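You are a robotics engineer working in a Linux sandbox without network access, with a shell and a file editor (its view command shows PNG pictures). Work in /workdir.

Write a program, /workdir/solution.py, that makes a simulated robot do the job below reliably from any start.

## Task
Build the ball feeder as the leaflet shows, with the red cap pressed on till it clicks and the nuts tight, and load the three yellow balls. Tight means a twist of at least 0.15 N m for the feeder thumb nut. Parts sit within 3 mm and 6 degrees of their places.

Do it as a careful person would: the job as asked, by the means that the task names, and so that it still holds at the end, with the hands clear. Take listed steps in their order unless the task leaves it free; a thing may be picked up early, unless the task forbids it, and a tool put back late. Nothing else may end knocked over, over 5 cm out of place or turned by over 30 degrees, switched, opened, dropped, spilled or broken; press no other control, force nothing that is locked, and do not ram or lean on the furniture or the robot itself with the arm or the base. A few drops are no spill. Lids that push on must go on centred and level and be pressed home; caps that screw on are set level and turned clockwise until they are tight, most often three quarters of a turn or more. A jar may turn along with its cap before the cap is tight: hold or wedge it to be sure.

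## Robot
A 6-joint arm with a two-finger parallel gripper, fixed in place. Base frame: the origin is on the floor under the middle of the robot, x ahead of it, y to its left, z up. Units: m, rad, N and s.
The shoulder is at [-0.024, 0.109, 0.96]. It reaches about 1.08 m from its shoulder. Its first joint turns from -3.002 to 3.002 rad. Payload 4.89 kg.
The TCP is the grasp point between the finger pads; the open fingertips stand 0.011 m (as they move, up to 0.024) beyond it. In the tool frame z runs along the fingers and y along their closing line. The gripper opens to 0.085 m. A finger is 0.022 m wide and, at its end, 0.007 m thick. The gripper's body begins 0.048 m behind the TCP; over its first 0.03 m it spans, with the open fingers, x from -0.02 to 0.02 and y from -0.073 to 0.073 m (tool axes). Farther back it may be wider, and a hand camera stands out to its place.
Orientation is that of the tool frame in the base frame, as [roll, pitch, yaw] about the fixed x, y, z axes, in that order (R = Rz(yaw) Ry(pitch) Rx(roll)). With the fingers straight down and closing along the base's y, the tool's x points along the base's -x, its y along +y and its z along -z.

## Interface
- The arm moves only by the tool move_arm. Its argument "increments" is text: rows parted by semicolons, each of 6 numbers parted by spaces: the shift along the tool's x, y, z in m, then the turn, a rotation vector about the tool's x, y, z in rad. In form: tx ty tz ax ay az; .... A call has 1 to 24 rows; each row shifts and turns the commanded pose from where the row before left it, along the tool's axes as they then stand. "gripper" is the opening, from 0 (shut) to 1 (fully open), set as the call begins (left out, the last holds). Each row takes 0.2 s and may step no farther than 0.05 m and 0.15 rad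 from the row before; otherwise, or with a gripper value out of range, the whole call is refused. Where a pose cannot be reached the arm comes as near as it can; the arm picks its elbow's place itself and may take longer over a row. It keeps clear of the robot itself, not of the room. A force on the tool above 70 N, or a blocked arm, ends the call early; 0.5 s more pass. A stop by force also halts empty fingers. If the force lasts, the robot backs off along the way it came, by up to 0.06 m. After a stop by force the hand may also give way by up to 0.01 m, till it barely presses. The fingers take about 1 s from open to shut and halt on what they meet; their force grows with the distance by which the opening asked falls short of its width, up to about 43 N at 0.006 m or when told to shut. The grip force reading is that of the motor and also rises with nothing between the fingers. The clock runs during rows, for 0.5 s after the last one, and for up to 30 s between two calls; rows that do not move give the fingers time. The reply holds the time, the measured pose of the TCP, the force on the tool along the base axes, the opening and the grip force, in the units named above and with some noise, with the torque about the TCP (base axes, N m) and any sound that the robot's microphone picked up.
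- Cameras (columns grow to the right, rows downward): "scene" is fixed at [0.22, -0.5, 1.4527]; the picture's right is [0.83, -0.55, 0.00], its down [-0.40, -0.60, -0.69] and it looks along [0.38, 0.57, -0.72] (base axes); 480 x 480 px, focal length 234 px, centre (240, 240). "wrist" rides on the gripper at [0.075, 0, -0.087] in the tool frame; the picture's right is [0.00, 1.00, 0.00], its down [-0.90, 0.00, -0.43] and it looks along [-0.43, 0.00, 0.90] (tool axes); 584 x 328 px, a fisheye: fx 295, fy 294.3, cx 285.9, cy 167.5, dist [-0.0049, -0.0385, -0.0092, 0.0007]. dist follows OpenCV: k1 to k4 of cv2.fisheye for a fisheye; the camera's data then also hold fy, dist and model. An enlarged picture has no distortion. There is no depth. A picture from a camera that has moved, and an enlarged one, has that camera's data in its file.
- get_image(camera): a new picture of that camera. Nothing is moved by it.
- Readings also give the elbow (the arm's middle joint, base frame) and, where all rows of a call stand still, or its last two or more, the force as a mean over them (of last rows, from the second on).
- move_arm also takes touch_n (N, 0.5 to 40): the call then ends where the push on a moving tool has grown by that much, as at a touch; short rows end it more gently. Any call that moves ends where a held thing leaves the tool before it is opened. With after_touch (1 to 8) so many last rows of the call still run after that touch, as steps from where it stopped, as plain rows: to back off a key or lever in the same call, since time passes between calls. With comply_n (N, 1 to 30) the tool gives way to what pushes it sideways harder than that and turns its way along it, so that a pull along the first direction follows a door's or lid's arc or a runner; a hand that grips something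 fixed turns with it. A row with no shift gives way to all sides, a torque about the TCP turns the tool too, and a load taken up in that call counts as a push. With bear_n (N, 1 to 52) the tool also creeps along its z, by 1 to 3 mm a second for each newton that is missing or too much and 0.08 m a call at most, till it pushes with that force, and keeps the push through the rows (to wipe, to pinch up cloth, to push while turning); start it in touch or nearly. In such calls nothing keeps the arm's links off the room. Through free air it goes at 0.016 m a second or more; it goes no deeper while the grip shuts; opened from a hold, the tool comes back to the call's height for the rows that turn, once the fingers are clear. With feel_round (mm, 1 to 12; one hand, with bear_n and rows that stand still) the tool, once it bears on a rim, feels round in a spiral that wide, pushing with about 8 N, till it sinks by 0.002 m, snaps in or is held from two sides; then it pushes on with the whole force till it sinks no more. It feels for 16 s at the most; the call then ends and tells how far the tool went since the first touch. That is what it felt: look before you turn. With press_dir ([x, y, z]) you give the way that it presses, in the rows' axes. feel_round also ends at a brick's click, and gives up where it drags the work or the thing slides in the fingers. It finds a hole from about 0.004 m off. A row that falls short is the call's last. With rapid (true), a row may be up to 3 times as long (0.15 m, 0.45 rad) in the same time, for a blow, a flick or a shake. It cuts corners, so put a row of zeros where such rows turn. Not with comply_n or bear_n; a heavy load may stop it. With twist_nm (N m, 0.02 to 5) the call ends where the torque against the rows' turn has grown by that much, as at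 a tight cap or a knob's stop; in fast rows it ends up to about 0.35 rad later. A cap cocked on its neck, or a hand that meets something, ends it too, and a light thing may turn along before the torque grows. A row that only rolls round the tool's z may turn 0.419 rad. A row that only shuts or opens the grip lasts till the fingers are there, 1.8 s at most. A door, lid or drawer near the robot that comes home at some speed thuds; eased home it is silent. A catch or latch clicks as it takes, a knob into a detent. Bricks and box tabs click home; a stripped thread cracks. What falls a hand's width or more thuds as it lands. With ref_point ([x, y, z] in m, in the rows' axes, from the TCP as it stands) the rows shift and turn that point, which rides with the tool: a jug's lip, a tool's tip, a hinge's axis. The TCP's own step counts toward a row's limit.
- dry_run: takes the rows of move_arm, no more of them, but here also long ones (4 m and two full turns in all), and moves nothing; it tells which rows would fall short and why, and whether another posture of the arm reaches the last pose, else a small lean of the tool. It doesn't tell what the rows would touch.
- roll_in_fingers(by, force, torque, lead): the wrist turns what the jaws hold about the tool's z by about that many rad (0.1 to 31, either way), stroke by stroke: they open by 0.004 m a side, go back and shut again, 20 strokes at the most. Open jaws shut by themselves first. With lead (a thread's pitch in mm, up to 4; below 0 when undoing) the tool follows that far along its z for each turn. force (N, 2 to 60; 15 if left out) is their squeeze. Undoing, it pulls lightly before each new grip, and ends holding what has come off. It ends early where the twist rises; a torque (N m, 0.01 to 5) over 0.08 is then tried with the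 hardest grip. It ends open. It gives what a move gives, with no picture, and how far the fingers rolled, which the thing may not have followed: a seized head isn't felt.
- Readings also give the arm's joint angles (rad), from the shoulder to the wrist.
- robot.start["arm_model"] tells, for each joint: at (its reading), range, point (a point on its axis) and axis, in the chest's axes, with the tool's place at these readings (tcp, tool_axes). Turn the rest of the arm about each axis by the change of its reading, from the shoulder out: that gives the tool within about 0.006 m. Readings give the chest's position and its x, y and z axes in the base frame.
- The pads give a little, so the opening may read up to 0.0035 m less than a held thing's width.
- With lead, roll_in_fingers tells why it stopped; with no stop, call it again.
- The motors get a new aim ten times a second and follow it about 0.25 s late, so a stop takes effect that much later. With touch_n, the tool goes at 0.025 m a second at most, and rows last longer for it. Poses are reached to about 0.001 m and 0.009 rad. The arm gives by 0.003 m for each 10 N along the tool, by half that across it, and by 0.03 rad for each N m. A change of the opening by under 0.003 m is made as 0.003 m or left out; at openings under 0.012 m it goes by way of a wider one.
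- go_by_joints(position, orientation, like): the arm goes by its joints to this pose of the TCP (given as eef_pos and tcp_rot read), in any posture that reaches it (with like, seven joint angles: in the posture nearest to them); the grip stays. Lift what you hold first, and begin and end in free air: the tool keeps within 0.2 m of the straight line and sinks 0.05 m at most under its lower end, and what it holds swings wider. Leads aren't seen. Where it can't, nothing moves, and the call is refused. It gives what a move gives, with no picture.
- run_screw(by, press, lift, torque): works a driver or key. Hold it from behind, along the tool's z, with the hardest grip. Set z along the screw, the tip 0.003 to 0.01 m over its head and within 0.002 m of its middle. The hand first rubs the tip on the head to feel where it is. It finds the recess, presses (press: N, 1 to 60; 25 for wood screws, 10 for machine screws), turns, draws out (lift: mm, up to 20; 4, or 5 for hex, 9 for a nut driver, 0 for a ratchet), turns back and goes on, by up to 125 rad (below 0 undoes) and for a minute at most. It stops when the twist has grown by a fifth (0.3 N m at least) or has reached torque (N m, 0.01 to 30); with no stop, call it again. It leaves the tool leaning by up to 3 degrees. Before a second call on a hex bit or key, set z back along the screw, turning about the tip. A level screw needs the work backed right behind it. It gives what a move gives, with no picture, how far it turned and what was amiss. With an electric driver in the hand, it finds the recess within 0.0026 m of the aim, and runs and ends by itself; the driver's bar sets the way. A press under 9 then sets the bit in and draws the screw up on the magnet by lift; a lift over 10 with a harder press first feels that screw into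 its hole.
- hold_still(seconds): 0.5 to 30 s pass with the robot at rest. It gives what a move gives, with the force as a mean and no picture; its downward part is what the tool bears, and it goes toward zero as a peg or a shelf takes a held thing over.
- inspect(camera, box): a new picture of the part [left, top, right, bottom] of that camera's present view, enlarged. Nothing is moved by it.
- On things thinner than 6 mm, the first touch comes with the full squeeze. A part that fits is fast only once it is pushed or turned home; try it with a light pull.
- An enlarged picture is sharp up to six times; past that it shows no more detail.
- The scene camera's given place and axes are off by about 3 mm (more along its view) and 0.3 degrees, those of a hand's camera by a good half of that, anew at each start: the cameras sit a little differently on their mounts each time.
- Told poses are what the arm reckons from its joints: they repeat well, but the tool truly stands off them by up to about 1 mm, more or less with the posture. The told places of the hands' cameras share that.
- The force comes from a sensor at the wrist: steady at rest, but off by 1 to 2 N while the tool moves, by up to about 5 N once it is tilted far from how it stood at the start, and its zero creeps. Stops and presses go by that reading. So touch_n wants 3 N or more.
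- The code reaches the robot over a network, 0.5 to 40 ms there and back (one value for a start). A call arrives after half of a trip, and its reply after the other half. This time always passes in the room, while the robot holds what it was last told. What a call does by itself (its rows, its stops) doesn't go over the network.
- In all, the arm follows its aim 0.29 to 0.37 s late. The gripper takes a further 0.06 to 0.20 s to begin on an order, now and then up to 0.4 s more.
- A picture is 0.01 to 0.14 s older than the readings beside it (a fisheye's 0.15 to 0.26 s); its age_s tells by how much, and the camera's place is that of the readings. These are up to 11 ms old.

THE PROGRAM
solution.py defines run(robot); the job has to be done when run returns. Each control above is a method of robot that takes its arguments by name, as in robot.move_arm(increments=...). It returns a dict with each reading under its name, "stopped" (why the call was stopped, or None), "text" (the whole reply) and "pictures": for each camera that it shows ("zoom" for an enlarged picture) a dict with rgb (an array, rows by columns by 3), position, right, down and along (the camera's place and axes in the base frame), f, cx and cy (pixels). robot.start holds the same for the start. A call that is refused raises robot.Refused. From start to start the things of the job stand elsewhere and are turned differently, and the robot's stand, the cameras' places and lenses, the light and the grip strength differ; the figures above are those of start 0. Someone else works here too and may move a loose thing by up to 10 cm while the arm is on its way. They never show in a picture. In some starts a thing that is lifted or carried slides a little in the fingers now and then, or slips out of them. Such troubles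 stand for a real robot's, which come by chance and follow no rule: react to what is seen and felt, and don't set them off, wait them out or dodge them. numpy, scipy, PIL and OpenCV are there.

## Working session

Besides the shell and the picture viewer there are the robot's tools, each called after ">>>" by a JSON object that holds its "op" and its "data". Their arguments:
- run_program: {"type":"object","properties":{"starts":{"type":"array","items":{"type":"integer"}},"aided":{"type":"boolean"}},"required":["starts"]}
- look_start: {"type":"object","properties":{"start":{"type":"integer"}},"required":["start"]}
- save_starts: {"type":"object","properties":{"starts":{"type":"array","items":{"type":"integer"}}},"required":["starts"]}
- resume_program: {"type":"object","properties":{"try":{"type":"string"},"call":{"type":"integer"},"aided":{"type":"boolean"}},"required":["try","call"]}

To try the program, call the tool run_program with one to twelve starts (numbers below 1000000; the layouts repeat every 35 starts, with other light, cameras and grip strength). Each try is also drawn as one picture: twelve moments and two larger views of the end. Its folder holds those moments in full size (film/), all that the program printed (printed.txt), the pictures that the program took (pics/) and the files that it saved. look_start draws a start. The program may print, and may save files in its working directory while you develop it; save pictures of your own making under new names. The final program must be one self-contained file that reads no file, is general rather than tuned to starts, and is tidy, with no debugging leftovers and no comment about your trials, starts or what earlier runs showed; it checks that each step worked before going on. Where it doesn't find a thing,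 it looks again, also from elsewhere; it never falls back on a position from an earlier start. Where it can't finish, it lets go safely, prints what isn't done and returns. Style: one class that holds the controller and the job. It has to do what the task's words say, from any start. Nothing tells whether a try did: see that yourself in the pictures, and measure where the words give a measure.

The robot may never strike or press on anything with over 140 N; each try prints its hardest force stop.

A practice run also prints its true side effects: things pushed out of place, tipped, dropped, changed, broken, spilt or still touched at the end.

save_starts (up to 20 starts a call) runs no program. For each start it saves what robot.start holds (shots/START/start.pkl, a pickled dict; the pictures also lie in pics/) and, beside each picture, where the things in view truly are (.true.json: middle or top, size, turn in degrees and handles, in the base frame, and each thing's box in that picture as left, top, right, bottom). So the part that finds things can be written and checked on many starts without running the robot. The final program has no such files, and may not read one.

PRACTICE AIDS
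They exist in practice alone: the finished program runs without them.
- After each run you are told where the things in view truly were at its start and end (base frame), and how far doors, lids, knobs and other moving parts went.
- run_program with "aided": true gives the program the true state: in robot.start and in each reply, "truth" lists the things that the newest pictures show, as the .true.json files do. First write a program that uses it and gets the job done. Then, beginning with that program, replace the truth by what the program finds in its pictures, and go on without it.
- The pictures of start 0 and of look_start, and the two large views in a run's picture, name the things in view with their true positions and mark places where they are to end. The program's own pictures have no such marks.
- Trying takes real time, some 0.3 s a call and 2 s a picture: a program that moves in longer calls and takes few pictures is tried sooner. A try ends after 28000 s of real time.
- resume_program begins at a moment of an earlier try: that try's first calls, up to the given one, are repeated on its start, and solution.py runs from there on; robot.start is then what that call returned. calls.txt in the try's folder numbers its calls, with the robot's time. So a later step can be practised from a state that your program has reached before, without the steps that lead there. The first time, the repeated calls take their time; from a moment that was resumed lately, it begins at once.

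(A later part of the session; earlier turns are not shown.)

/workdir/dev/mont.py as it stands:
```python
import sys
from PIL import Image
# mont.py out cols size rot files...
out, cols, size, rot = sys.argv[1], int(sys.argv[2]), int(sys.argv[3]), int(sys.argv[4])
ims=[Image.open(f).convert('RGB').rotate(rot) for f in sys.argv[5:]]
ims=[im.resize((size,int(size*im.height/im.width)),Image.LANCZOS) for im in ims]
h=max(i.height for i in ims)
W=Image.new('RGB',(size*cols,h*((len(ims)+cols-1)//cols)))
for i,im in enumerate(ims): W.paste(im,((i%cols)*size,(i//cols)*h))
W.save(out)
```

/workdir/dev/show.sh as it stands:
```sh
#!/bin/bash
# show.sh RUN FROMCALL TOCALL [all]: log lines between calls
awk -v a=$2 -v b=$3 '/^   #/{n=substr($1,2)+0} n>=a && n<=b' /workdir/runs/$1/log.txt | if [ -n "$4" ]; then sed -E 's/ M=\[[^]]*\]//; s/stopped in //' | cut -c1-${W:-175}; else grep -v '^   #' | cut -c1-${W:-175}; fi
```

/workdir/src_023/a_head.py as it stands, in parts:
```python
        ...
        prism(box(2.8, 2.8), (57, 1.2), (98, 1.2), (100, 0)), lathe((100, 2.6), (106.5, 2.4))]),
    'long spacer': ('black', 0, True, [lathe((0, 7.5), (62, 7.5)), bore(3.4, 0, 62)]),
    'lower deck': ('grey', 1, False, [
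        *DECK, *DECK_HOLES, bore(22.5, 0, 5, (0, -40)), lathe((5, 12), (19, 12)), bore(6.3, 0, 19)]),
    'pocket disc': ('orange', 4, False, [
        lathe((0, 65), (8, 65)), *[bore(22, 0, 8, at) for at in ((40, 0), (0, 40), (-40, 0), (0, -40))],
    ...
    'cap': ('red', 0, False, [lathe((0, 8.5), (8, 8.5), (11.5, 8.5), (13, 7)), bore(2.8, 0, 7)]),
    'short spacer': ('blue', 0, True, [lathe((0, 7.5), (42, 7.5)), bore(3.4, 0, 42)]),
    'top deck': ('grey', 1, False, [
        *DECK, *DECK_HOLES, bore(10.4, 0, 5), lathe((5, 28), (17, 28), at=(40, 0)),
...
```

View /tmp/a.png

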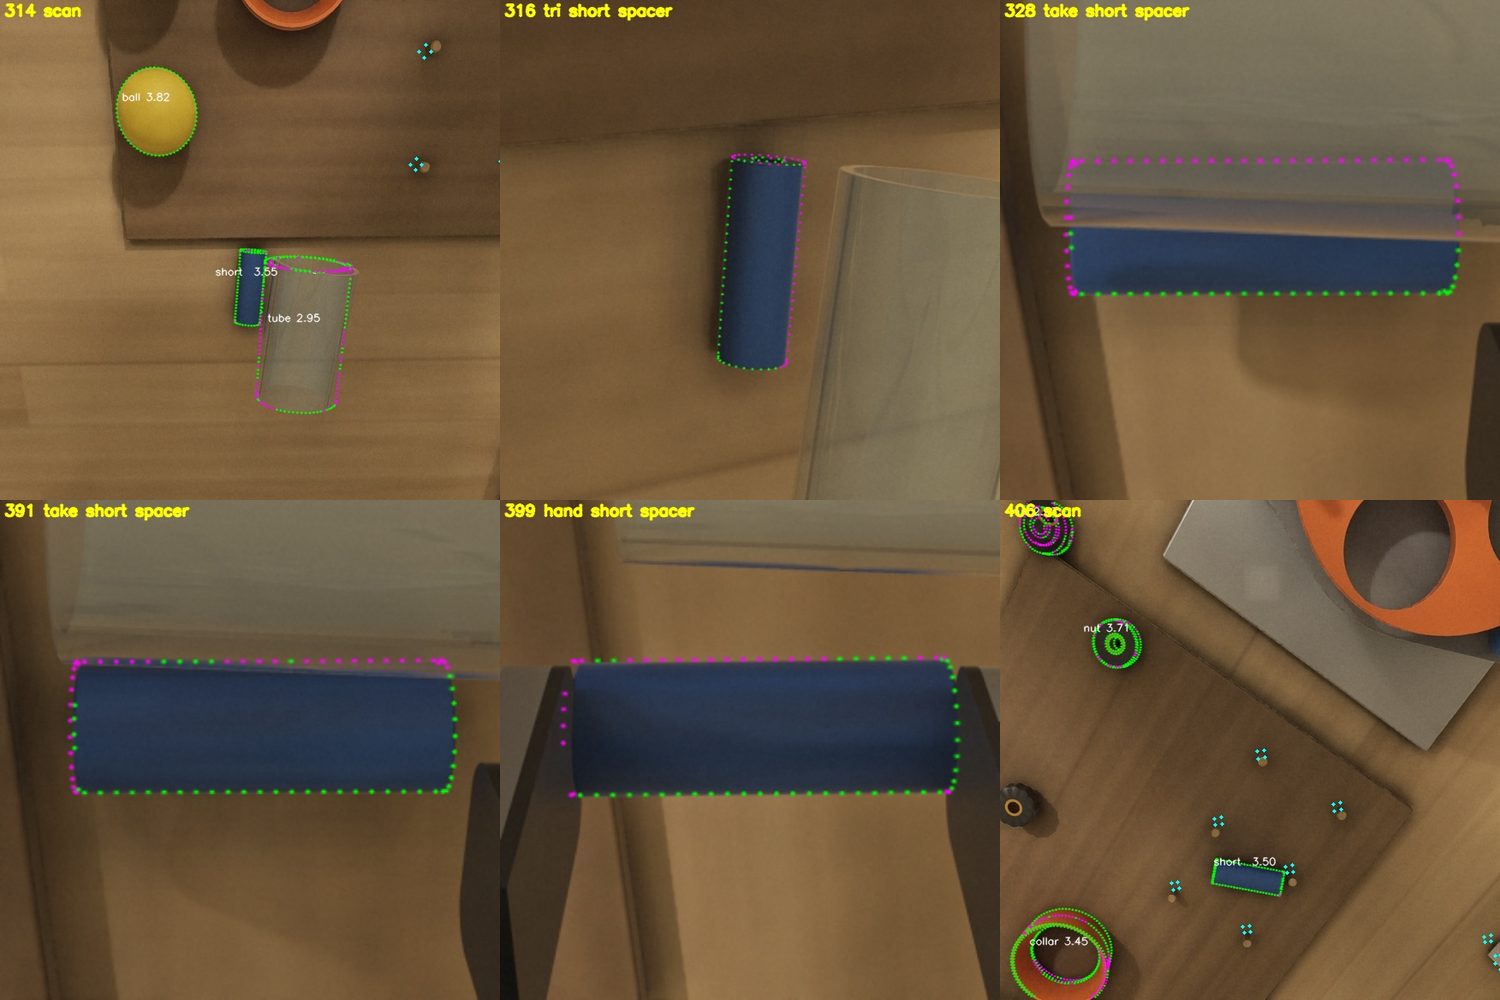

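```bash
cd /workdir && for s in 46 49 53 71 73 82 86 87 89; do echo "== $s"; grep -E "fit seated" runs/023_start$s/log.txt | sed -E 's/  fit seated (.*) view [0-9]+ share ([0-9.]+) like ([0-9.]+).*/\1:\2,\3/' | sed 's/long spacer/LS/;s/short spacer/SS/;s/lower deck/LD/;s/top deck/TD/;s/pocket disc/PD/' | tr '\n' ' '; echo; grep -E "fit take" runs/023_start$s/log.txt | sed -E 's/  fit take (.*) view [0-9]+ share ([0-9.]+) like ([0-9.]+).*/\1:\3/' | sed 's/long spacer/LS/;s/short spacer/SS/;s/lower deck/LD/;s/top deck/TD/;s/pocket disc/PD/' | tr '\n' ' '; echo;  grep -E "lower left" runs/023_start$s/log.txt | awk '{printf "%s ", $3}'; echo; grep -E "fit check_base" runs/023_start$s/log.txt | awk '{printf "%s ", $7}'; echo; done; cd runs; python3 ../dev/mont.py /tmp/a.png 3 500 0 023_start82/d547* 023_start82/d574* 023_start82/d579* 023_start82/d629* 023_start86/d383* 023_start86/d392*
```

```text
== 46
chute:0.80,2.54 motor:0.59,2.44 LS:0.89,2.50 LS:0.93,2.75 LS:0.94,2.58 LD:0.90,2.33 PD:0.92,2.48 cap:0.86,2.85 SS:0.97,2.62 SS:0.81,2.20 SS:0.96,2.57 TD:0.83,2.34 nut:0.65,2.40 nut:0.58,2.36 nut:0.60,2.41 tube:0.69,2.06 collar:0.58,2.15 ball:0.52,1.70 ball:0.96,2.83 ball:0.95,2.13 
chute:0.62 chute:2.67 motor:2.32 LS:2.57 LS:2.62 LS:2.63 LD:2.41 PD:2.47 cap:2.46 cap:2.60 cap:2.76 SS:2.76 SS:2.81 SS:2.85 TD:2.52 nut:2.43 nut:2.28 nut:2.42 tube:2.14 collar:2.58 ball:2.94 ball:2.92 ball:2.93 
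0.1 -0.1 -2.1 0.0 -0.9 -0.5 -0.2 7.7 5.1 1.7 -0.1 0.0 -0.3 0.0 0.4 -0.7 0.1 0.6 0.3 -0.0 0.0 -0.6 
0.79 0.89 0.84 0.84 0.86 0.84 0.77 0.89 0.84 0.80 0.86 0.78 0.86 0.74 0.84 0.83 0.76 0.73 0.76 0.76 
== 49
chute:0.87,2.57 motor:0.65,2.42 LS:0.98,2.79 LS:0.92,2.62 LS:0.84,2.46 LD:0.93,2.37 PD:0.88,2.38 cap:0.87,2.86 SS:0.87,2.32 SS:0.88,2.45 SS:0.95,2.57 TD:0.86,2.47 nut:0.59,2.27 nut:0.64,2.35 nut:0.59,2.37 tube:0.70,2.13 collar:0.61,2.19 ball:0.56,1.86 ball:0.95,2.68 ball:0.80,1.96 
chute:2.62 motor:2.21 LS:2.64 LS:2.48 LS:2.63 LD:2.41 PD:2.43 cap:2.79 SS:2.83 SS:2.77 SS:2.81 TD:2.58 nut:2.56 nut:2.54 nut:2.28 tube:2.59 collar:2.58 ball:2.92 ball:2.92 ball:2.91 
-0.3 0.3 -0.4 -0.0 -0.2 -0.5 -0.7 1.7 -0.3 0.1 -0.2 -0.3 0.1 -0.0 -0.1 0.3 0.5 0.7 -0.8 0.2 -0.2 
0.85 0.83 0.84 0.84 0.82 0.95 0.81 0.84 0.88 0.89 0.91 0.70 0.77 0.80 0.77 0.77 0.78 0.74 0.76 0.75 0.75 
== 53
chute:0.83,2.54 motor:0.55,2.32 LS:0.94,2.67 LS:0.92,2.37 LS:0.91,2.55 LD:0.86,2.27 PD:0.85,2.34 cap:0.80,2.76 SS:0.84,2.20 SS:0.93,2.48 SS:0.95,2.55 TD:0.87,2.47 nut:0.59,2.35 nut:0.59,2.41 nut:0.63,2.34 tube:0.73,2.13 collar:0.63,2.22 ball:0.61,1.92 ball:0.99,2.73 ball:0.63,1.77 
chute:2.55 motor:2.21 LS:2.52 LS:2.44 LS:2.55 LD:2.36 PD:2.37 cap:2.77 SS:2.64 SS:2.70 SS:2.75 TD:2.58 nut:2.40 nut:2.48 nut:2.26 nut:2.37 nut:2.49 tube:2.66 collar:2.50 ball:2.79 ball:2.88 ball:2.87 
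-0.5 -0.0 -1.4 -1.5 -2.1 -0.3 -0.3 1.0 -0.4 0.8 0.0 0.2 -0.8 -0.3 9.7 9.5 0.4 -0.2 0.6 -0.2 -0.9 0.2 
0.92 0.83 0.76 0.82 0.78 0.83 0.77 0.84 0.82 0.85 0.84 0.87 0.80 0.82 0.74 0.70 0.69 0.72 0.75 0.74 
== 71
chute:0.87,2.56 motor:0.68,2.52 LS:0.90,2.67 LS:0.96,2.65 LS:0.90,2.53 LD:0.89,2.34 PD:0.86,2.38 cap:0.88,2.85 SS:0.82,2.16 SS:0.87,2.41 SS:0.97,2.57 TD:0.88,2.50 nut:0.55,2.41 nut:0.60,2.43 nut:0.59,2.40 tube:0.68,2.12 collar:0.63,2.15 ball:0.55,1.98 ball:1.00,2.83 ball:0.88,2.08 
chute:2.55 motor:2.45 LS:2.66 LS:2.64 LS:2.53 LD:2.39 PD:2.45 cap:2.73 SS:2.86 SS:2.86 SS:1.46 SS:1.40 SS:1.43 SS:2.13 SS:2.73 TD:2.62 nut:0.01 nut:2.42 nut:2.47 nut:2.47 tube:1.82 collar:2.55 ball:2.90 ball:2.89 ball:2.92 
-0.2 0.3 -2.0 0.1 -0.9 -0.9 -0.2 0.1 0.3 0.0 1.4 -0.1 0.4 0.5 0.1 1.3 -0.3 -0.5 -1.1 -1.2 
0.95 0.87 0.82 0.86 0.82 0.95 0.84 0.91 0.83 0.88 0.89 0.87 0.83 0.84 0.83 0.71 0.77 0.80 0.79 0.78 
== 73
chute:0.79,2.53 motor:0.67,2.53 LS:0.92,2.66 LS:0.95,2.55 LS:0.95,2.56 LD:0.85,2.27 PD:0.84,2.35 cap:0.83,2.79 SS:0.76,2.12 SS:0.84,2.41 SS:0.87,2.62 TD:0.63,2.22 nut:0.60,2.44 nut:0.60,2.42 nut:0.60,2.47 tube:0.74,2.17 collar:0.64,2.17 ball:0.65,1.99 ball:0.96,2.72 ball:0.72,1.99 
chute:2.53 motor:2.35 LS:2.58 LS:2.68 LS:2.63 LD:2.40 PD:2.43 cap:2.85 SS:2.79 SS:2.83 SS:2.43 TD:2.58 nut:2.38 nut:2.34 nut:2.40 tube:2.56 collar:2.54 ball:2.91 ball:2.86 ball:2.88 
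-0.6 0.3 0.6 -0.4 -0.5 -0.6 -0.5 1.3 -0.1 -0.2 0.5 3.0 -0.8 0.3 -0.1 -0.0 -0.4 -1.0 -0.1 -0.2 
0.91 0.89 0.82 0.86 0.88 0.84 0.81 0.86 0.85 0.88 0.91 0.85 0.65 0.85 0.86 0.77 0.73 0.75 0.75 0.75 
== 82
chute:0.74,2.58 motor:0.64,2.47 LS:0.96,2.66 LS:0.95,2.62 LS:0.93,2.58 LD:0.82,2.28 PD:0.80,2.40 cap:0.82,2.81 SS:0.80,2.04 SS:0.92,2.61 SS:0.76,1.94 TD:0.81,2.43 nut:0.59,2.44 nut:0.59,2.45 nut:0.56,2.42 tube:0.72,2.14 collar:0.65,2.13 ball:0.46,1.82 ball:0.58,1.93 ball:0.61,1.96 ball:0.46,1.93 ball:0.70,2.06 ball:0.59,2.02 ball:0.64,2.05 ball:0.80,2.06 
chute:2.51 motor:2.46 LS:2.58 LS:2.51 LS:2.54 LD:2.37 PD:2.45 cap:2.82 SS:2.81 SS:2.78 SS:2.81 TD:2.59 nut:2.45 nut:2.51 nut:2.26 tube:2.24 collar:2.57 ball:2.94 ball:2.91 ball:2.94 ball:2.92 
-0.5 -0.3 0.0 -0.2 -1.7 -0.2 -0.1 -1.3 0.8 1.3 1.2 -0.7 -0.2 0.7 -0.5 0.6 -0.1 -1.1 -1.2 -1.0 
0.91 0.83 0.82 0.80 0.83 0.83 0.81 0.84 0.81 0.77 0.83 0.83 0.76 0.79 0.77 0.65 0.68 0.72 0.72 0.74 
== 86
chute:0.82,2.56 motor:0.65,2.50 LS:0.91,2.53 LS:0.94,1.92 LS:0.85,2.49 LD:0.89,2.33 PD:0.85,2.39 cap:0.90,2.88 SS:0.80,2.15 SS:0.94,2.51 SS:0.83,2.15 TD:0.55,2.10 nut:0.56,2.13 nut:0.63,2.35 nut:0.60,2.24 tube:0.62,1.87 collar:0.66,2.14 ball:0.73,2.17 ball:0.99,2.86 ball:0.89,2.05 
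chute:2.59 motor:2.47 LS:2.68 LS:2.53 LS:2.72 LD:2.43 PD:2.40 cap:2.76 SS:2.81 SS:2.78 SS:2.80 TD:2.54 TD:2.53 nut:2.27 nut:2.41 nut:2.30 tube:2.47 collar:2.14 ball:2.90 ball:2.88 ball:2.93 
0.1 0.2 -1.6 0.2 0.1 -2.5 -0.2 1.3 -0.2 0.5 0.2 2.8 -0.2 0.5 0.2 0.9 0.5 -0.7 -0.2 -0.2 
0.91 0.85 0.86 0.87 0.87 0.85 0.82 0.86 0.88 0.87 0.86 0.77 0.58 0.73 0.76 0.62 0.61 0.64 0.64 0.65 
== 87
chute:0.81,2.54 motor:0.58,2.37 LS:0.93,2.75 LS:0.91,2.46 LS:0.90,2.54 LD:0.89,2.38 PD:0.88,2.43 cap:0.85,2.81 SS:0.89,2.34 SS:0.81,2.40 SS:0.95,2.59 TD:0.82,2.45 nut:0.56,2.27 nut:0.58,2.33 nut:0.60,2.37 tube:0.69,1.99 collar:0.58,2.15 ball:0.69,2.19 ball:0.93,2.73 ball:0.81,2.06 
chute:2.64 motor:2.27 LS:2.61 LS:2.73 LS:2.65 LD:2.42 PD:2.42 cap:2.57 cap:0.88 cap:2.73 cap:2.81 SS:2.82 SS:2.78 SS:2.77 TD:2.50 nut:2.53 nut:2.46 nut:2.57 tube:2.35 collar:2.57 ball:2.91 ball:2.94 ball:2.89 
-0.9 0.1 -0.4 -0.3 0.9 -1.0 -0.6 3.2 0.0 1.8 0.4 0.2 0.3 2.9 0.2 0.0 -0.9 -0.0 -0.9 -0.2 0.1 -0.8 
0.95 0.89 0.82 0.85 0.86 0.90 0.80 0.85 0.82 0.86 0.87 0.81 0.75 0.81 0.83 0.74 0.71 0.67 0.70 0.70 
== 89
chute:0.81,2.57 motor:0.68,2.55 LS:0.89,2.72 LS:0.94,2.75 LS:0.91,2.42 LD:0.89,2.39 PD:0.89,2.49 cap:0.87,2.86 SS:0.93,2.64 SS:0.92,2.49 SS:0.86,2.31 TD:0.80,2.37 nut:0.59,2.40 nut:0.53,2.26 nut:0.60,2.22 tube:0.71,2.10 collar:0.55,2.07 ball:0.53,1.71 ball:0.98,2.84 ball:0.91,2.09 
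chute:2.51 motor:2.44 LS:2.74 LS:2.56 LS:2.64 LD:2.32 PD:2.47 cap:2.84 SS:2.81 SS:2.85 SS:2.84 TD:2.38 nut:2.58 nut:2.42 nut:2.18 nut:2.45 nut:2.55 tube:2.48 collar:2.57 ball:2.93 ball:2.93 ball:2.93 
-1.0 0.5 -0.3 -0.8 0.5 -1.1 -0.4 -0.2 0.0 0.5 0.9 -0.4 0.2 0.5 7.5 4.3 0.7 -0.4 -0.7 -0.4 -0.2 -0.5 
0.83 0.89 0.87 0.85 0.85 0.95 0.88 0.89 0.88 0.84 0.79 0.84 0.86 0.76 0.86 0.73 0.73 0.74 0.75 0.76 
```

View /tmp/a.png

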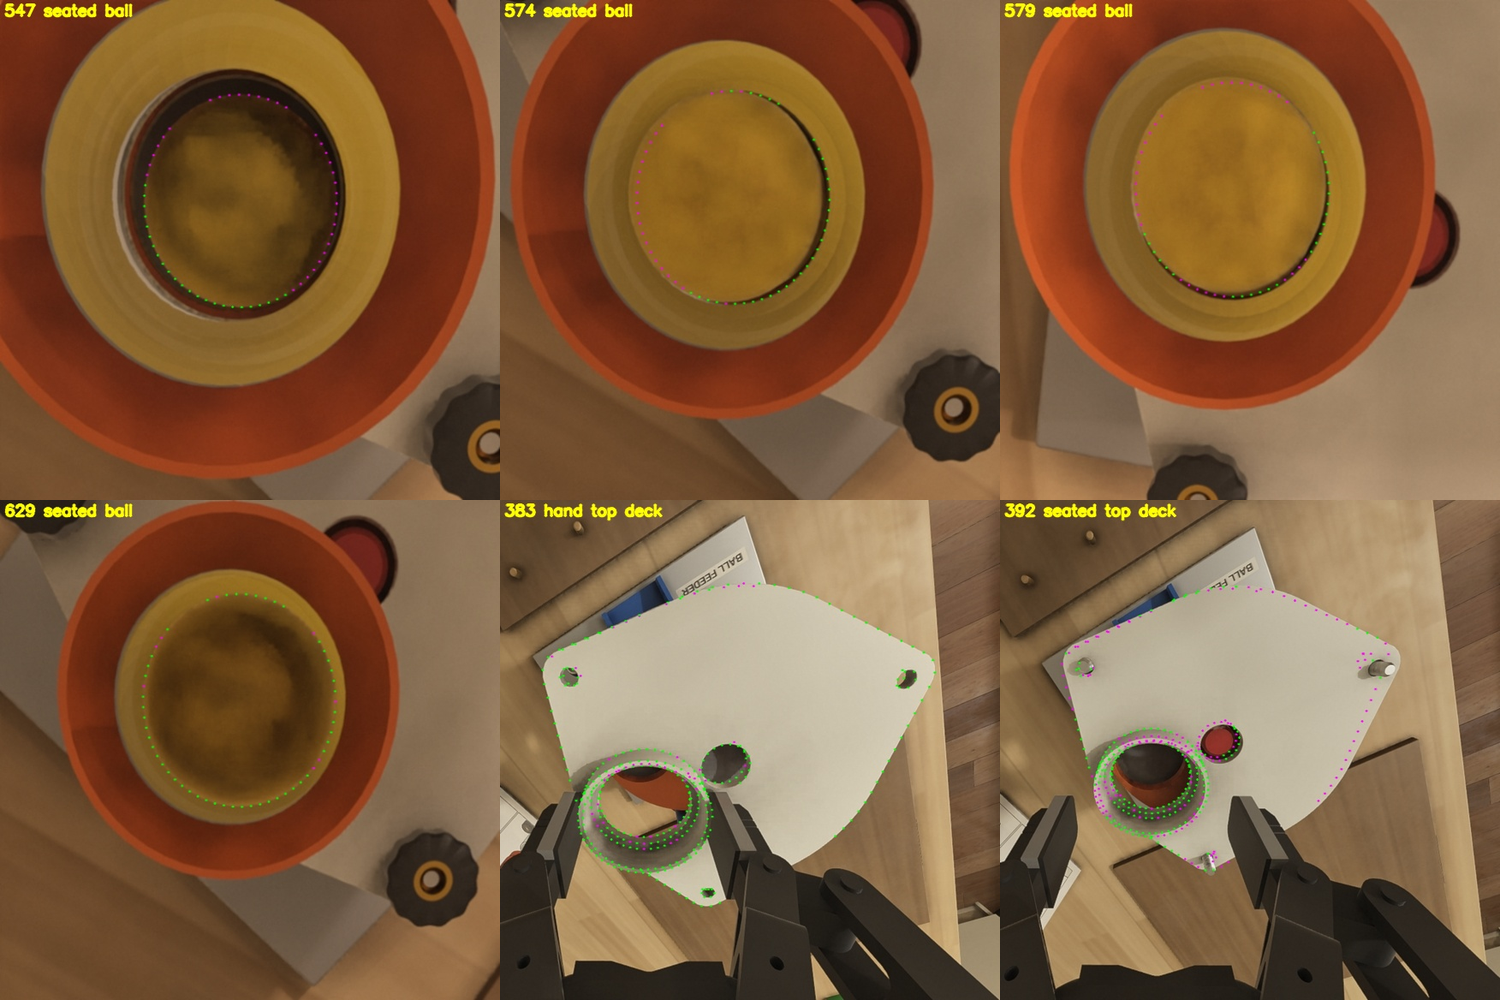

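```bash
cd /workdir && dev/show.sh 023_start86 374 412 1 | cut -c1-250; echo; grep -n "STEP 11\|STEP 13" runs/023_start73/log.txt
```

```text
   #374 t711 move  n=1 p=[701.  420.3 800. ] F=[0.7, 0.0, 1.1] w=66.1 g=0  
   #375 t712 move  n=1 p=[701.6 419.2 799.8] F=[0.6, 0.7, 1.0] w=66.1 g=0  
  align 2 calls, miss [-0.04  0.47  0.03] [5.47 1.35 0.95]
   #376 t714 move {'touch_n': 4} n=9 p=[701.4 419.2 776. ] F=[1.1, 0.3, 0.5] w=66.1 g=0  
   #377 t716 move {'gripper': 0.0} n=2 p=[701.4 419.3 776.2] F=[1.5, 0.2, 0.5] w=56.0 g=38  
   #378 t718 move  n=5 p=[701.4 419.1 800.7] F=[0.7, 0.6, -1.0] w=56.0 g=38  
   #379 t720 move  n=4 p=[701.3 419.2 829.1] F=[1.1, 0.4, -1.1] w=56.0 g=38  
  inhand top deck view 380 like 2.50 moved [-0.15 -0.62  0.4 ] [ 0.11 -0.09  0.17] True 0.1s
   #381 t726 move  n=24 p=[704.8 248.  934.8] F=[1.0, 0.4, -0.5] w=56.0 g=38  
   #382 t727 move  n=4 p=[705.3 240.3 919.6] F=[0.6, 0.2, 0.1] w=56.0 g=37  
  inhand top deck view 383 like 2.47 moved [-0.94  1.43  0.67] [ 0.06 -2.78  0.2 ] True 0.7s
  fit check_base base view 384 share 0.77  moved [ 0.42 -0.64  0.08] [-0.   -0.   -0.08] 
   #385 t730 move {'touch_n': 5} n=3 p=[707.1 238.8 910.7] F=[0.9, 0.2, 0.3] w=56.0 g=38  
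   #386 t731 move  n=1 p=[706.7 239.8 911.6] F=[1.0, -0.1, -0.2] w=56.0 g=38  
   #387 t732 move  n=1 p=[707.  239.5 909.8] F=[1.2, 0.1, -0.1] w=56.0 g=38  
  align 2 calls, miss [-0.24  0.09  0.18] [ 2.81 -0.47 -6.75]
   #388 t736 move {'touch_n': 7} n=17 p=[706.7 239.7 891.8] F=[0.4, 0.6, 1.8] w=56.0 g=38 row 15: the force on the tool 
   #389 t738 hold {'seconds': 1.0} n=1 p=[706.7 239.6 891.8] F=[0.4, 0.4, 1.4] w=56.0 g=38  
  lower left 2.8
   #390 t740 move {'gripper': 0.78} n=2 p=[706.7 239.6 891.8] F=[0.6, 0.4, 1.1] w=66.1 g=0  
   #391 t741 move  n=5 p=[707.1 241.  916.1] F=[0.7, 0.1, 0.1] w=66.1 g=0  
  fit seated top deck view 392 share 0.55 like 2.10 moved [ 0.62 -0.39  0.32] [-0.01 -0.37  2.34] 
STEP 12 nut after call 392 wall 2069
   #393 t743 move  n=1 p=[707.3 240.8 928.2] F=[0.9, -0.2, 0.0] w=66.1 g=0  
   #394 t747 move {'gripper': 1.0} n=15 p=[ 638.7  -79.1 1064. ] F=[1.0, 0.3, 0.0] w=85.3 g=0  
  scan 395 0.6s ball 3.87, ball 3.82, ball 3.81, nut 3.53, nut 3.39, nut 3.19, ball ring 3.17, tube 2.74
   #396 t750 move {'gripper': 1.0} n=9 p=[576.8 -15.7 914.1] F=[0.9, 0.6, 1.8] w=85.3 g=0  
  tri nut True view 397 mid [643.05 -69.29 756.29] foot 8.2 tilt 0.0 like 2.73 views 395 397 1.0s
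  takes nut {} 472 1.8s
  plan nut 0.1s cost 0.32 width 24 play 10 firm 1.00 low 12.0 take [ 0.   -0.   48.98] put [ 0.    0.05 16.48] to tilt 0
   #398 t755 move  n=1 p=[576.9 -15.9 935.1] F=[1.1, 0.9, 0.8] w=85.3 g=0  
   #399 t757 move {'gripper': 0.39} n=8 p=[643.6 -69.3 853.9] F=[1.0, -0.1, 0.8] w=33.1 g=0  
   #400 t760 move {'touch_n': 5} n=13 p=[643.5 -69.4 804.8] F=[0.7, 0.2, 0.6] w=33.1 g=0  
  fit take nut view 401 share 0.58 like 2.27 moved [-0.65 -0.67  0.  ] [ 0.   -0.   -0.05] 
   #402 t762 move  n=1 p=[642.7 -70.  802.6] F=[0.8, 0.4, 0.7] w=33.1 g=0  
  align 1 calls, miss [-0.28  0.08  0.6 ] [ 1.79 -1.02 -2.72]
   #403 t764 move {'touch_n': 4} n=9 p=[642.3 -69.7 777. ] F=[0.7, 0.0, 0.8] w=33.1 g=0  
   #404 t766 move {'gripper': 0.0} n=2 p=[642.3 -69.7 777.1] F=[0.7, -0.2, 0.7] w=24.1 g=38  
   #405 t768 move  n=5 p=[642.4 -69.5 801.8] F=[0.8, 0.0, -0.1] w=24.1 g=39  
   #406 t770 move  n=4 p=[642.3 -69.6 829. ] F=[1.2, 0.2, -0.3] w=24.1 g=39  
  inhand nut view 407 like 2.22 moved [0.03 0.61 0.27] [ 0.04  0.01 -0.03] True 0.1s
   #408 t774 move  n=18 p=[700.6 303.5 919. ] F=[1.0, 0.3, 0.5] w=24.1 g=39  
  inhand nut view 409 like 2.32 moved [-0.02  0.51 -0.05] [0.03 0.01 0.04] True 0.0s
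  fit check_base base view 410 share 0.58  moved [0.43 0.03 0.08] [ 0.    0.   -0.22] 
   #411 t777 move {'touch_n': 5} n=3 p=[701.6 303.1 911.1] F=[0.9, 0.0, 0.3] w=24.1 g=39  
   #412 t778 move  n=1 p=[702.1 302.2 911.2] F=[1.0, 0.1, 0.8] w=24.1 g=38  
  align 1 calls, miss [0.2  0.18 0.03] [ 4.15 -1.51  0.01]

408:STEP 11 top deck after call 342 wall 1918
474:STEP 13 nut after call 396 wall 2461
```

```bash
cd /workdir && dev/show.sh 023_start86 412 428 1 | cut -c1-300; echo; dev/show.sh 023_start73 352 396 1 | cut -c1-220; cd runs; python3 ../dev/mont.py /tmp/a.png 3 500 0 023_start86/d410* 023_start86/d4[23]*check* 023_start73/d36*TD* 023_start73/d3[56]*hand_top* 023_start73/d3*seated_top* 2>&1 | tail -1; ls 023_start73/d3[4-9]* 023_start86/d4[0-4]*
```

```text
   #412 t778 move  n=1 p=[702.1 302.2 911.2] F=[1.0, 0.1, 0.8] w=24.1 g=38  
  align 1 calls, miss [0.2  0.18 0.03] [ 4.15 -1.51  0.01]
   #413 t780 move {'touch_n': 4} n=10 p=[701.6 302.8 901. ] F=[1.2, 0.7, 0.5] w=24.1 g=39 row 8: the force on the tool  
   #414 t782 hold {'seconds': 1.0} n=1 p=[701.6 302.7 901. ] F=[-0.5, 2.8, 1.1] w=24.1 g=39  
  lower left -0.2
   #415 t846 roll {'by': 31.0, 'lead': 1.0, 'torque': 0.25, 'force': 15} n=1 p=[700.8 302.3 899. ] F=[0.7, 0.3, 0.2] w=35.7 g=0  {'fingers rolled': 18.326, 'strokes': 7}
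   #416 t908 roll {'by': 31.0, 'lead': 1.0, 'torque': 0.25, 'force': 15} n=1 p=[702.2 303.5 897.2] F=[1.0, -0.1, 0.4] w=35.7 g=0  {'fingers rolled': 15.708, 'strokes': 6}
   #417 t943 roll {'by': np.float64(21.8), 'lead': 1.0, 'torque': 0.25, 'force': 15} n=1 p=[701.8 303.  898. ] F=[0.9, -0.1, 0.3] w=35.1 g=0 the twist at the wrist rose to the
   #418 t944 move {'gripper': 0.39} n=2 p=[701.8 303.  898. ] F=[1.0, -0.4, 0.1] w=35.1 g=0  
   #419 t946 move  n=5 p=[701.9 302.9 924.2] F=[0.9, 0.0, 0.1] w=35.1 g=0  
  fit seated nut view 420 share 0.56 like 2.13 moved [-0.76  0.19  0.  ] [ 0.08 -0.03  0.16] 
STEP 13 nut after call 420 wall 2529
   #421 t948 move  n=1 p=[701.6 303.  933.4] F=[1.3, 0.0, -0.2] w=35.1 g=0  
   #422 t952 move {'gripper': 1.0} n=18 p=[ 538.1  -76.  1063.4] F=[1.3, 0.3, 0.3] w=85.3 g=0  
  scan 423 0.7s ball 3.82, ball 3.78, nut 3.56, ball ring 3.25, nut 2.62
   #424 t956 move {'gripper': 1.0} n=9 p=[494.4   0.  915.8] F=[1.3, 0.5, 1.4] w=85.3 g=0  
  tri nut True view 425 mid [546.06 -67.41 756.29] foot 8.2 tilt 0.0 like 2.74 views 423 425 1.2s
  takes nut {} 373 1.4s
  plan nut 0.1s cost 0.36 width 24 play 10 firm 1.00 low 12.0 take [  0.    -0.   -43.66] put [0.   0.05 1.26] to tilt 0
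   #426 t962 move  n=1 p=[494.6  -0.1 934.3] F=[1.5, 1.0, 0.8] w=85.3 g=0  
   #427 t966 move {'gripper': 0.39} n=18 p=[546.4 -67.4 853.2] F=[0.6, -0.3, 0.7] w=33.6 g=0  
   #428 t970 move {'touch_n': 5} n=13 p=[546.6 -67.8 803.6] F=[0.7, 0.0, 0.3] w=33.6 g=0  
  fit take nut view 429 share 0.55 like 2.41 moved [-0.84  0.38 -0.  ] [-0.   -0.    0.08] 

   #352 t670 move {'gripper': 0.0} n=2 p=[806.6 278.  776.4] F=[-1.4, -1.2, 0.6] w=56.0 g=41  
   #353 t672 move  n=5 p=[806.4 278.2 800.8] F=[-0.8, -1.1, -1.7] w=56.0 g=41  
   #354 t673 move  n=4 p=[806.7 278.1 829.2] F=[-1.0, -1.1, -0.5] w=56.0 g=41  
  inhand top deck view 355 like 2.52 moved [-0.02 -0.15  0.34] [ 0.18 -0.03  0.03] True 0.1s
   #356 t678 move  n=14 p=[686.4  65.2 919.6] F=[-1.3, -0.6, 0.5] w=56.0 g=40  
  inhand top deck view 357 like 2.51 moved [-0.14 -0.4  -0.13] [ 0.09 -0.05 -0.03] True 0.1s
  fit check_base base view 358 share 0.85  moved [-0.08 -0.27  0.04] [-0.    0.    0.18] 
   #359 t680 move {'touch_n': 5} n=3 p=[686.5  64.8 911.7] F=[-0.6, -0.2, -0.2] w=56.0 g=41  
   #360 t681 move  n=1 p=[686.9  66.  910.3] F=[-0.5, -1.5, -1.1] w=56.0 g=40  
   #361 t682 move  n=1 p=[686.8  66.  910.3] F=[-0.5, -1.5, -1.4] w=56.0 g=41  
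   #362 t683 move  n=1 p=[685.7  65.4 910.1] F=[-1.2, -1.0, -0.5] w=56.0 g=40  
  align 3 calls, miss [0.56 0.31 0.4 ] [2.21 2.64 5.88]
   #363 t687 move {'touch_n': 7} n=17 p=[685.6  65.7 892.4] F=[-1.5, -0.2, 1.2] w=56.0 g=40 row 14: the force on the tool 
   #364 t688 hold {'seconds': 1.0} n=1 p=[685.6  65.7 892.4] F=[-1.6, -0.3, 0.9] w=56.0 g=41  
  lower left 3.0
   #365 t690 move {'gripper': 0.78} n=2 p=[685.5  65.7 892.4] F=[-1.6, -0.7, 0.2] w=66.1 g=0  
   #366 t692 move  n=5 p=[685.8  65.8 915.4] F=[-1.1, -1.6, 0.2] w=66.1 g=0  
  fit seated top deck view 367 share 0.63 like 2.22 moved [-0.03 -0.23  0.32] [-0.15  0.04 -0.29] 
STEP 12 nut after call 367 wall 1985
   #368 t693 move  n=1 p=[685.7  65.8 936.5] F=[-1.1, -0.9, -0.2] w=66.1 g=0  
   #369 t696 move {'gripper': 1.0} n=10 p=[ 635.6  -54.5 1062.9] F=[-1.3, 0.1, 0.1] w=85.1 g=0  
  scan 370 0.5s nut 3.64, nut 3.64, nut 3.54, collar 3.44
   #371 t700 move {'gripper': 1.0} n=9 p=[ 623.1 -142.3  914.5] F=[-1.1, -0.3, 1.0] w=85.1 g=0  
  tri nut True view 372 mid [648.65 -59.7  756.05] foot 8.2 tilt 0.0 like 2.86 views 370 372 1.2s
  takes nut {} 390 2.3s
  plan nut 0.1s cost 0.27 width 24 play 10 firm 1.00 low 12.0 take [ -0.    -0.   -41.13] put [ -0.05   0.04 -12.78] to tilt 0
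   #373 t705 move  n=1 p=[ 622.8 -142.1  933.1] F=[-1.0, -0.3, 0.8] w=85.1 g=0  
   #374 t708 move {'gripper': 0.39} n=8 p=[648.  -59.8 852.8] F=[-0.4, -0.9, 0.7] w=33.6 g=0  
   #375 t711 move {'touch_n': 5} n=13 p=[648.3 -60.2 803.2] F=[-1.2, -0.8, 0.6] w=33.6 g=0  
  fit take nut view 376 share 0.56 like 2.38 moved [0.12 0.41 0.  ] [-0.   -0.   -0.18] 
   #377 t713 move  n=1 p=[648.7 -58.9 803.2] F=[-1.5, -0.4, 0.8] w=33.9 g=0  
  align 1 calls, miss [ 0.11 -0.37 -0.24] [ 0.54 -1.83 -0.44]
   #378 t715 move {'touch_n': 4} n=9 p=[649.2 -59.2 776.9] F=[-1.9, -0.7, 0.7] w=33.6 g=0  
   #379 t717 move {'gripper': 0.0} n=2 p=[649.2 -59.2 776.9] F=[-1.7, -0.7, 0.7] w=24.1 g=41  
   #380 t719 move  n=5 p=[648.4 -59.  801.4] F=[-0.2, -1.3, 0.1] w=24.1 g=42  
   #381 t721 move  n=4 p=[648.7 -59.1 829.6] F=[-0.5, -1.2, -0.8] w=24.1 g=41  
  inhand nut view 382 like 2.38 moved [0.1  0.5  0.53] [ 0.01 -0.03  0.16] True 0.1s
   #383 t722 move  n=1 p=[648.6 -59.1 844.2] F=[-1.5, -0.8, -0.1] w=24.1 g=42  
   #384 t725 move  n=11 p=[749.9  72.  920.2] F=[-1.4, -0.7, 0.3] w=24.1 g=42  
  inhand nut view 385 like 2.40 moved [-0.01 -0.48 -0.04] [ 0.   -0.01  0.09] True 0.1s
  fit check_base base view 386 share 0.65  moved [ 0.47 -0.02  0.22] [ 0.   -0.   -0.19] 
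   #387 t728 move {'touch_n': 5} n=3 p=[749.6  71.7 912.2] F=[-1.4, -1.1, 0.7] w=24.1 g=42  
   #388 t729 move  n=1 p=[750.7  71.4 912.2] F=[-0.6, -1.0, 0.0] w=24.1 g=42  
  align 1 calls, miss [ 0.08 -0.14 -0.64] [-0.24  2.13 -3.07]
   #389 t731 move {'touch_n': 4} n=10 p=[750.4  71.8 900.8] F=[-1.8, -0.7, 0.7] w=24.1 g=42 row 9: the force on the tool  
   #390 t733 hold {'seconds': 1.0} n=1 p=[750.5  71.7 900.8] F=[-4.3, 0.0, 0.6] w=24.1 g=41  
  lower left -0.8
   #391 t798 roll {'by': 31.0, 'lead': 1.0, 'torque': 0.25, 'force': 15} n=1 p=[749.2  71.2 898.6] F=[-0.2, -1.5, 0.1] w=35.7 g=0  {'fingers rolled': 18.151, 'strokes': 7}
   #392 t863 roll {'by': np.float64(28.52), 'lead': 1.0, 'torque': 0.25, 'force': 15} n=1 p=[749.7  71.7 897.6] F=[-0.6, -1.2, 0.2] w=35.7 g=0  {'fingers rolled': 15.708, 'str
   #393 t899 roll {'by': np.float64(22.24), 'lead': 1.0, 'torque': 0.25, 'force': 15} n=1 p=[749.7  71.4 897.6] F=[-1.0, -1.2, -0.3] w=36.4 g=0 the twist at the wrist rose to 
   #394 t900 move {'gripper': 0.39} n=2 p=[749.7  71.4 897.6] F=[-0.9, -1.4, -0.5] w=33.3 g=0  
   #395 t902 move  n=5 p=[749.7  71.5 923.1] F=[-0.9, -1.0, -1.2] w=33.3 g=0  
  fit seated nut view 396 share 0.60 like 2.44 moved [-0.64  0.18 -0.05] [-0.08 -0.03 -0.03] 
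STEP 13 nut after call 396 wall 2461
FileNotFoundError: [Errno 2] No such file or directory: '023_start73/d36*TD*'
023_start73/d342_seated_short_spacer.jpg
023_start73/d345_scan.jpg
023_start73/d347_tri_top_deck.jpg
023_start73/d350_take_top_deck.jpg
023_start73/d355_hand_top_deck.jpg
023_start73/d357_hand_top_deck.jpg
023_start73/d358_check_base_base.jpg
023_start73/d367_seated_top_deck.jpg
023_start73/d370_scan.jpg
023_start73/d372_tri_nut.jpg
023_start73/d376_take_nut.jpg
023_start73/d382_hand_nut.jpg
023_start73/d385_hand_nut.jpg
023_start73/d386_check_base_base.jpg
023_start73/d396_seated_nut.jpg
023_start73/d399_scan.jpg
023_start86/d401_take_nut.jpg
023_start86/d407_hand_nut.jpg
023_start86/d409_hand_nut.jpg
023_start86/d410_check_base_base.jpg
023_start86/d420_seated_nut.jpg
023_start86/d423_scan.jpg
023_start86/d425_tri_nut.jpg
023_start86/d429_take_nut.jpg
023_start86/d435_hand_nut.jpg
023_start86/d437_hand_nut.jpg
023_start86/d438_check_base_base.jpg
```

```bash
cd /workdir/runs; python3 ../dev/mont.py /tmp/a.png 3 560 0 023_start86/d410* 023_start86/d420* 023_start86/d438* 023_start73/d367* 023_start73/d386* 023_start73/d396*; cd ..; for s in 46 49 53 71 73 82 86 87 89; do echo "== $s"; awk '/^STEP 11/,/^STEP 12/' runs/023_start$s/log.txt | grep -E "touch_n': 7|inhand|align|lower|seated" | tail -5| cut -c1-150; done
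```

```text
== 46
   #444 t871 move {'touch_n': 7} n=17 p=[582.1 213.5 891.7] F=[0.2, 0.5, 0.6] M=[-0.11, 0.04, 0.01] w=56.0 g=32 stopped in row 15: the force on the to
   #446 t874 move {'touch_n': 7} n=6 p=[582.1 213.4 891.7] F=[0.2, 0.5, 0.2] M=[-0.09, 0.05, 0.01] w=56.0 g=33 stopped in row 4: the force on the tool
   #450 t886 move {'touch_n': 7} n=4 p=[581.8 212.7 888.5] F=[0.0, 0.3, 0.2] M=[-0.04, 0.05, -0.02] w=56.0 g=32 stopped in row 4: the force on the too
  lower left 0.0
  fit seated top deck view 454 share 0.83 like 2.34 moved [-0.91 -0.11 -0.1 ] [ 0.01  0.11 -0.02] 
== 49
  inhand top deck view 337 like 2.47 moved [0.09 0.06 0.02] [ 0.09 -0.06 -0.  ] True 0.1s
  align 3 calls, miss [ 0.05 -0.52  0.33] [-0.03 -4.83  1.71]
   #343 t670 move {'touch_n': 7} n=17 p=[722.2 156.  888.4] F=[0.6, 0.3, 1.2] M=[-0.07, 0.06, 0.02] w=56.0 g=23 stopped in row 17: the force on the to
  lower left -0.3
  fit seated top deck view 347 share 0.86 like 2.47 moved [ 0.44  0.04 -0.19] [-0.13  0.2  -0.02] 
== 53
  inhand top deck view 355 like 2.50 moved [ 0.02  0.37 -0.26] [-0.   -0.09  0.  ] True 0.1s
  align 3 calls, miss [-0.12 -0.58  0.1 ] [-3.45 -5.63 -0.87]
   #361 t668 move {'touch_n': 7} n=17 p=[723.1 114.6 888.7] F=[1.5, 0.4, 1.2] M=[-0.05, 0.19, 0.01] w=56.2 g=23 stopped in row 17: the force on the to
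  lower left 0.2
  fit seated top deck view 365 share 0.87 like 2.47 moved [-0.29  0.16 -0.03] [-0.05  0.09  0.06] 
== 71
  align 3 calls, miss [ 0.04  0.58 -0.07] [ 0.79 -1.23  2.05]
   #459 t867 move {'touch_n': 7} n=17 p=[667.4 109.8 894.1] F=[-0.8, -1.4, -0.5] M=[0.19, -0.16, 0.01] w=56.0 g=28 stopped in row 14: the force on the
   #461 t871 move {'touch_n': 7} n=7 p=[667.9 109.4 888.9] F=[-0.7, -1.0, 0.5] M=[0.12, -0.12, 0.02] w=56.0 g=28 stopped in row 7: the force on the to
  lower left -0.1
  fit seated top deck view 465 share 0.88 like 2.50 moved [-0.08 -0.37  0.06] [-0.13  0.12  0.02] 
== 73
  inhand top deck view 357 like 2.51 moved [-0.14 -0.4  -0.13] [ 0.09 -0.05 -0.03] True 0.1s
  align 3 calls, miss [0.56 0.31 0.4 ] [2.21 2.64 5.88]
   #363 t687 move {'touch_n': 7} n=17 p=[685.6  65.7 892.4] F=[-1.5, -0.2, 1.2] M=[0.03, -0.28, 0.03] w=56.0 g=40 stopped in row 14: the force on the 
  lower left 3.0
  fit seated top deck view 367 share 0.63 like 2.22 moved [-0.03 -0.23  0.32] [-0.15  0.04 -0.29] 
== 82
   #357 t669 move {'touch_n': 7} n=17 p=[698.2  87.3 892.7] F=[-1.1, 0.3, -0.6] M=[-0.02, -0.15, 0.02] w=56.0 g=25 stopped in row 15: the force on the
   #359 t672 move {'touch_n': 7} n=7 p=[698.1  87.  891.5] F=[-1.1, -0.1, -0.7] M=[0.0, -0.18, 0.01] w=56.0 g=25 stopped in row 5: the force on the to
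   #363 t684 move {'touch_n': 7} n=3 p=[696.6  86.4 887.4] F=[-0.5, 0.1, 0.7] M=[-0.02, -0.2, 0.03] w=56.0 g=25 stopped in row 3: the force on the too
  lower left -0.7
  fit seated top deck view 367 share 0.81 like 2.43 moved [-0.06  0.41  0.05] [-0.04 -0.19 -0.16] 
== 86
  inhand top deck view 383 like 2.47 moved [-0.94  1.43  0.67] [ 0.06 -2.78  0.2 ] True 0.7s
  align 2 calls, miss [-0.24  0.09  0.18] [ 2.81 -0.47 -6.75]
   #388 t736 move {'touch_n': 7} n=17 p=[706.7 239.7 891.8] F=[0.4, 0.6, 1.8] M=[-0.13, 0.09, -0.01] w=56.0 g=38 stopped in row 15: the force on the t
  lower left 2.8
  fit seated top deck view 392 share 0.55 like 2.10 moved [ 0.62 -0.39  0.32] [-0.01 -0.37  2.34] 
== 87
  inhand top deck view 427 like 2.38 moved [ 0.03  0.19 -0.16] [-0.07  0.05  0.01] True 0.1s
  align 4 calls, miss [-0.05 -1.15  0.55] [-2.09 -1.99 -5.91]
   #434 t789 move {'touch_n': 7} n=17 p=[786.8 113.6 891.3] F=[-0.1, -0.7, 0.2] M=[0.08, 0.01, 0.0] w=55.9 g=34 stopped in row 15: the force on the to
  lower left 2.9
  fit seated top deck view 438 share 0.82 like 2.45 moved [ 0.31  0.06 -0.08] [-0.07  0.01 -0.06] 
== 89
   #356 t699 move {'touch_n': 7} n=17 p=[564.1 157.4 894.7] F=[-0.1, -0.2, 1.5] M=[0.03, 0.04, 0.0] w=55.9 g=21 stopped in row 14: the force on the to
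   #358 t702 move {'touch_n': 7} n=7 p=[564.1 157.4 894.7] F=[0.0, 0.0, 0.9] M=[0.01, -0.03, 0.01] w=55.9 g=21 stopped in row 4: the force on the tool
   #362 t711 move {'touch_n': 7} n=3 p=[563.2 156.9 889.2] F=[0.1, -0.7, 1.0] M=[0.1, 0.05, -0.02] w=55.9 g=21 stopped in row 3: the force on the tool
  lower left -0.4
  fit seated top deck view 366 share 0.80 like 2.37 moved [-0.16 -0.63 -0.08] [ 0.    0.1  -0.01] 
```

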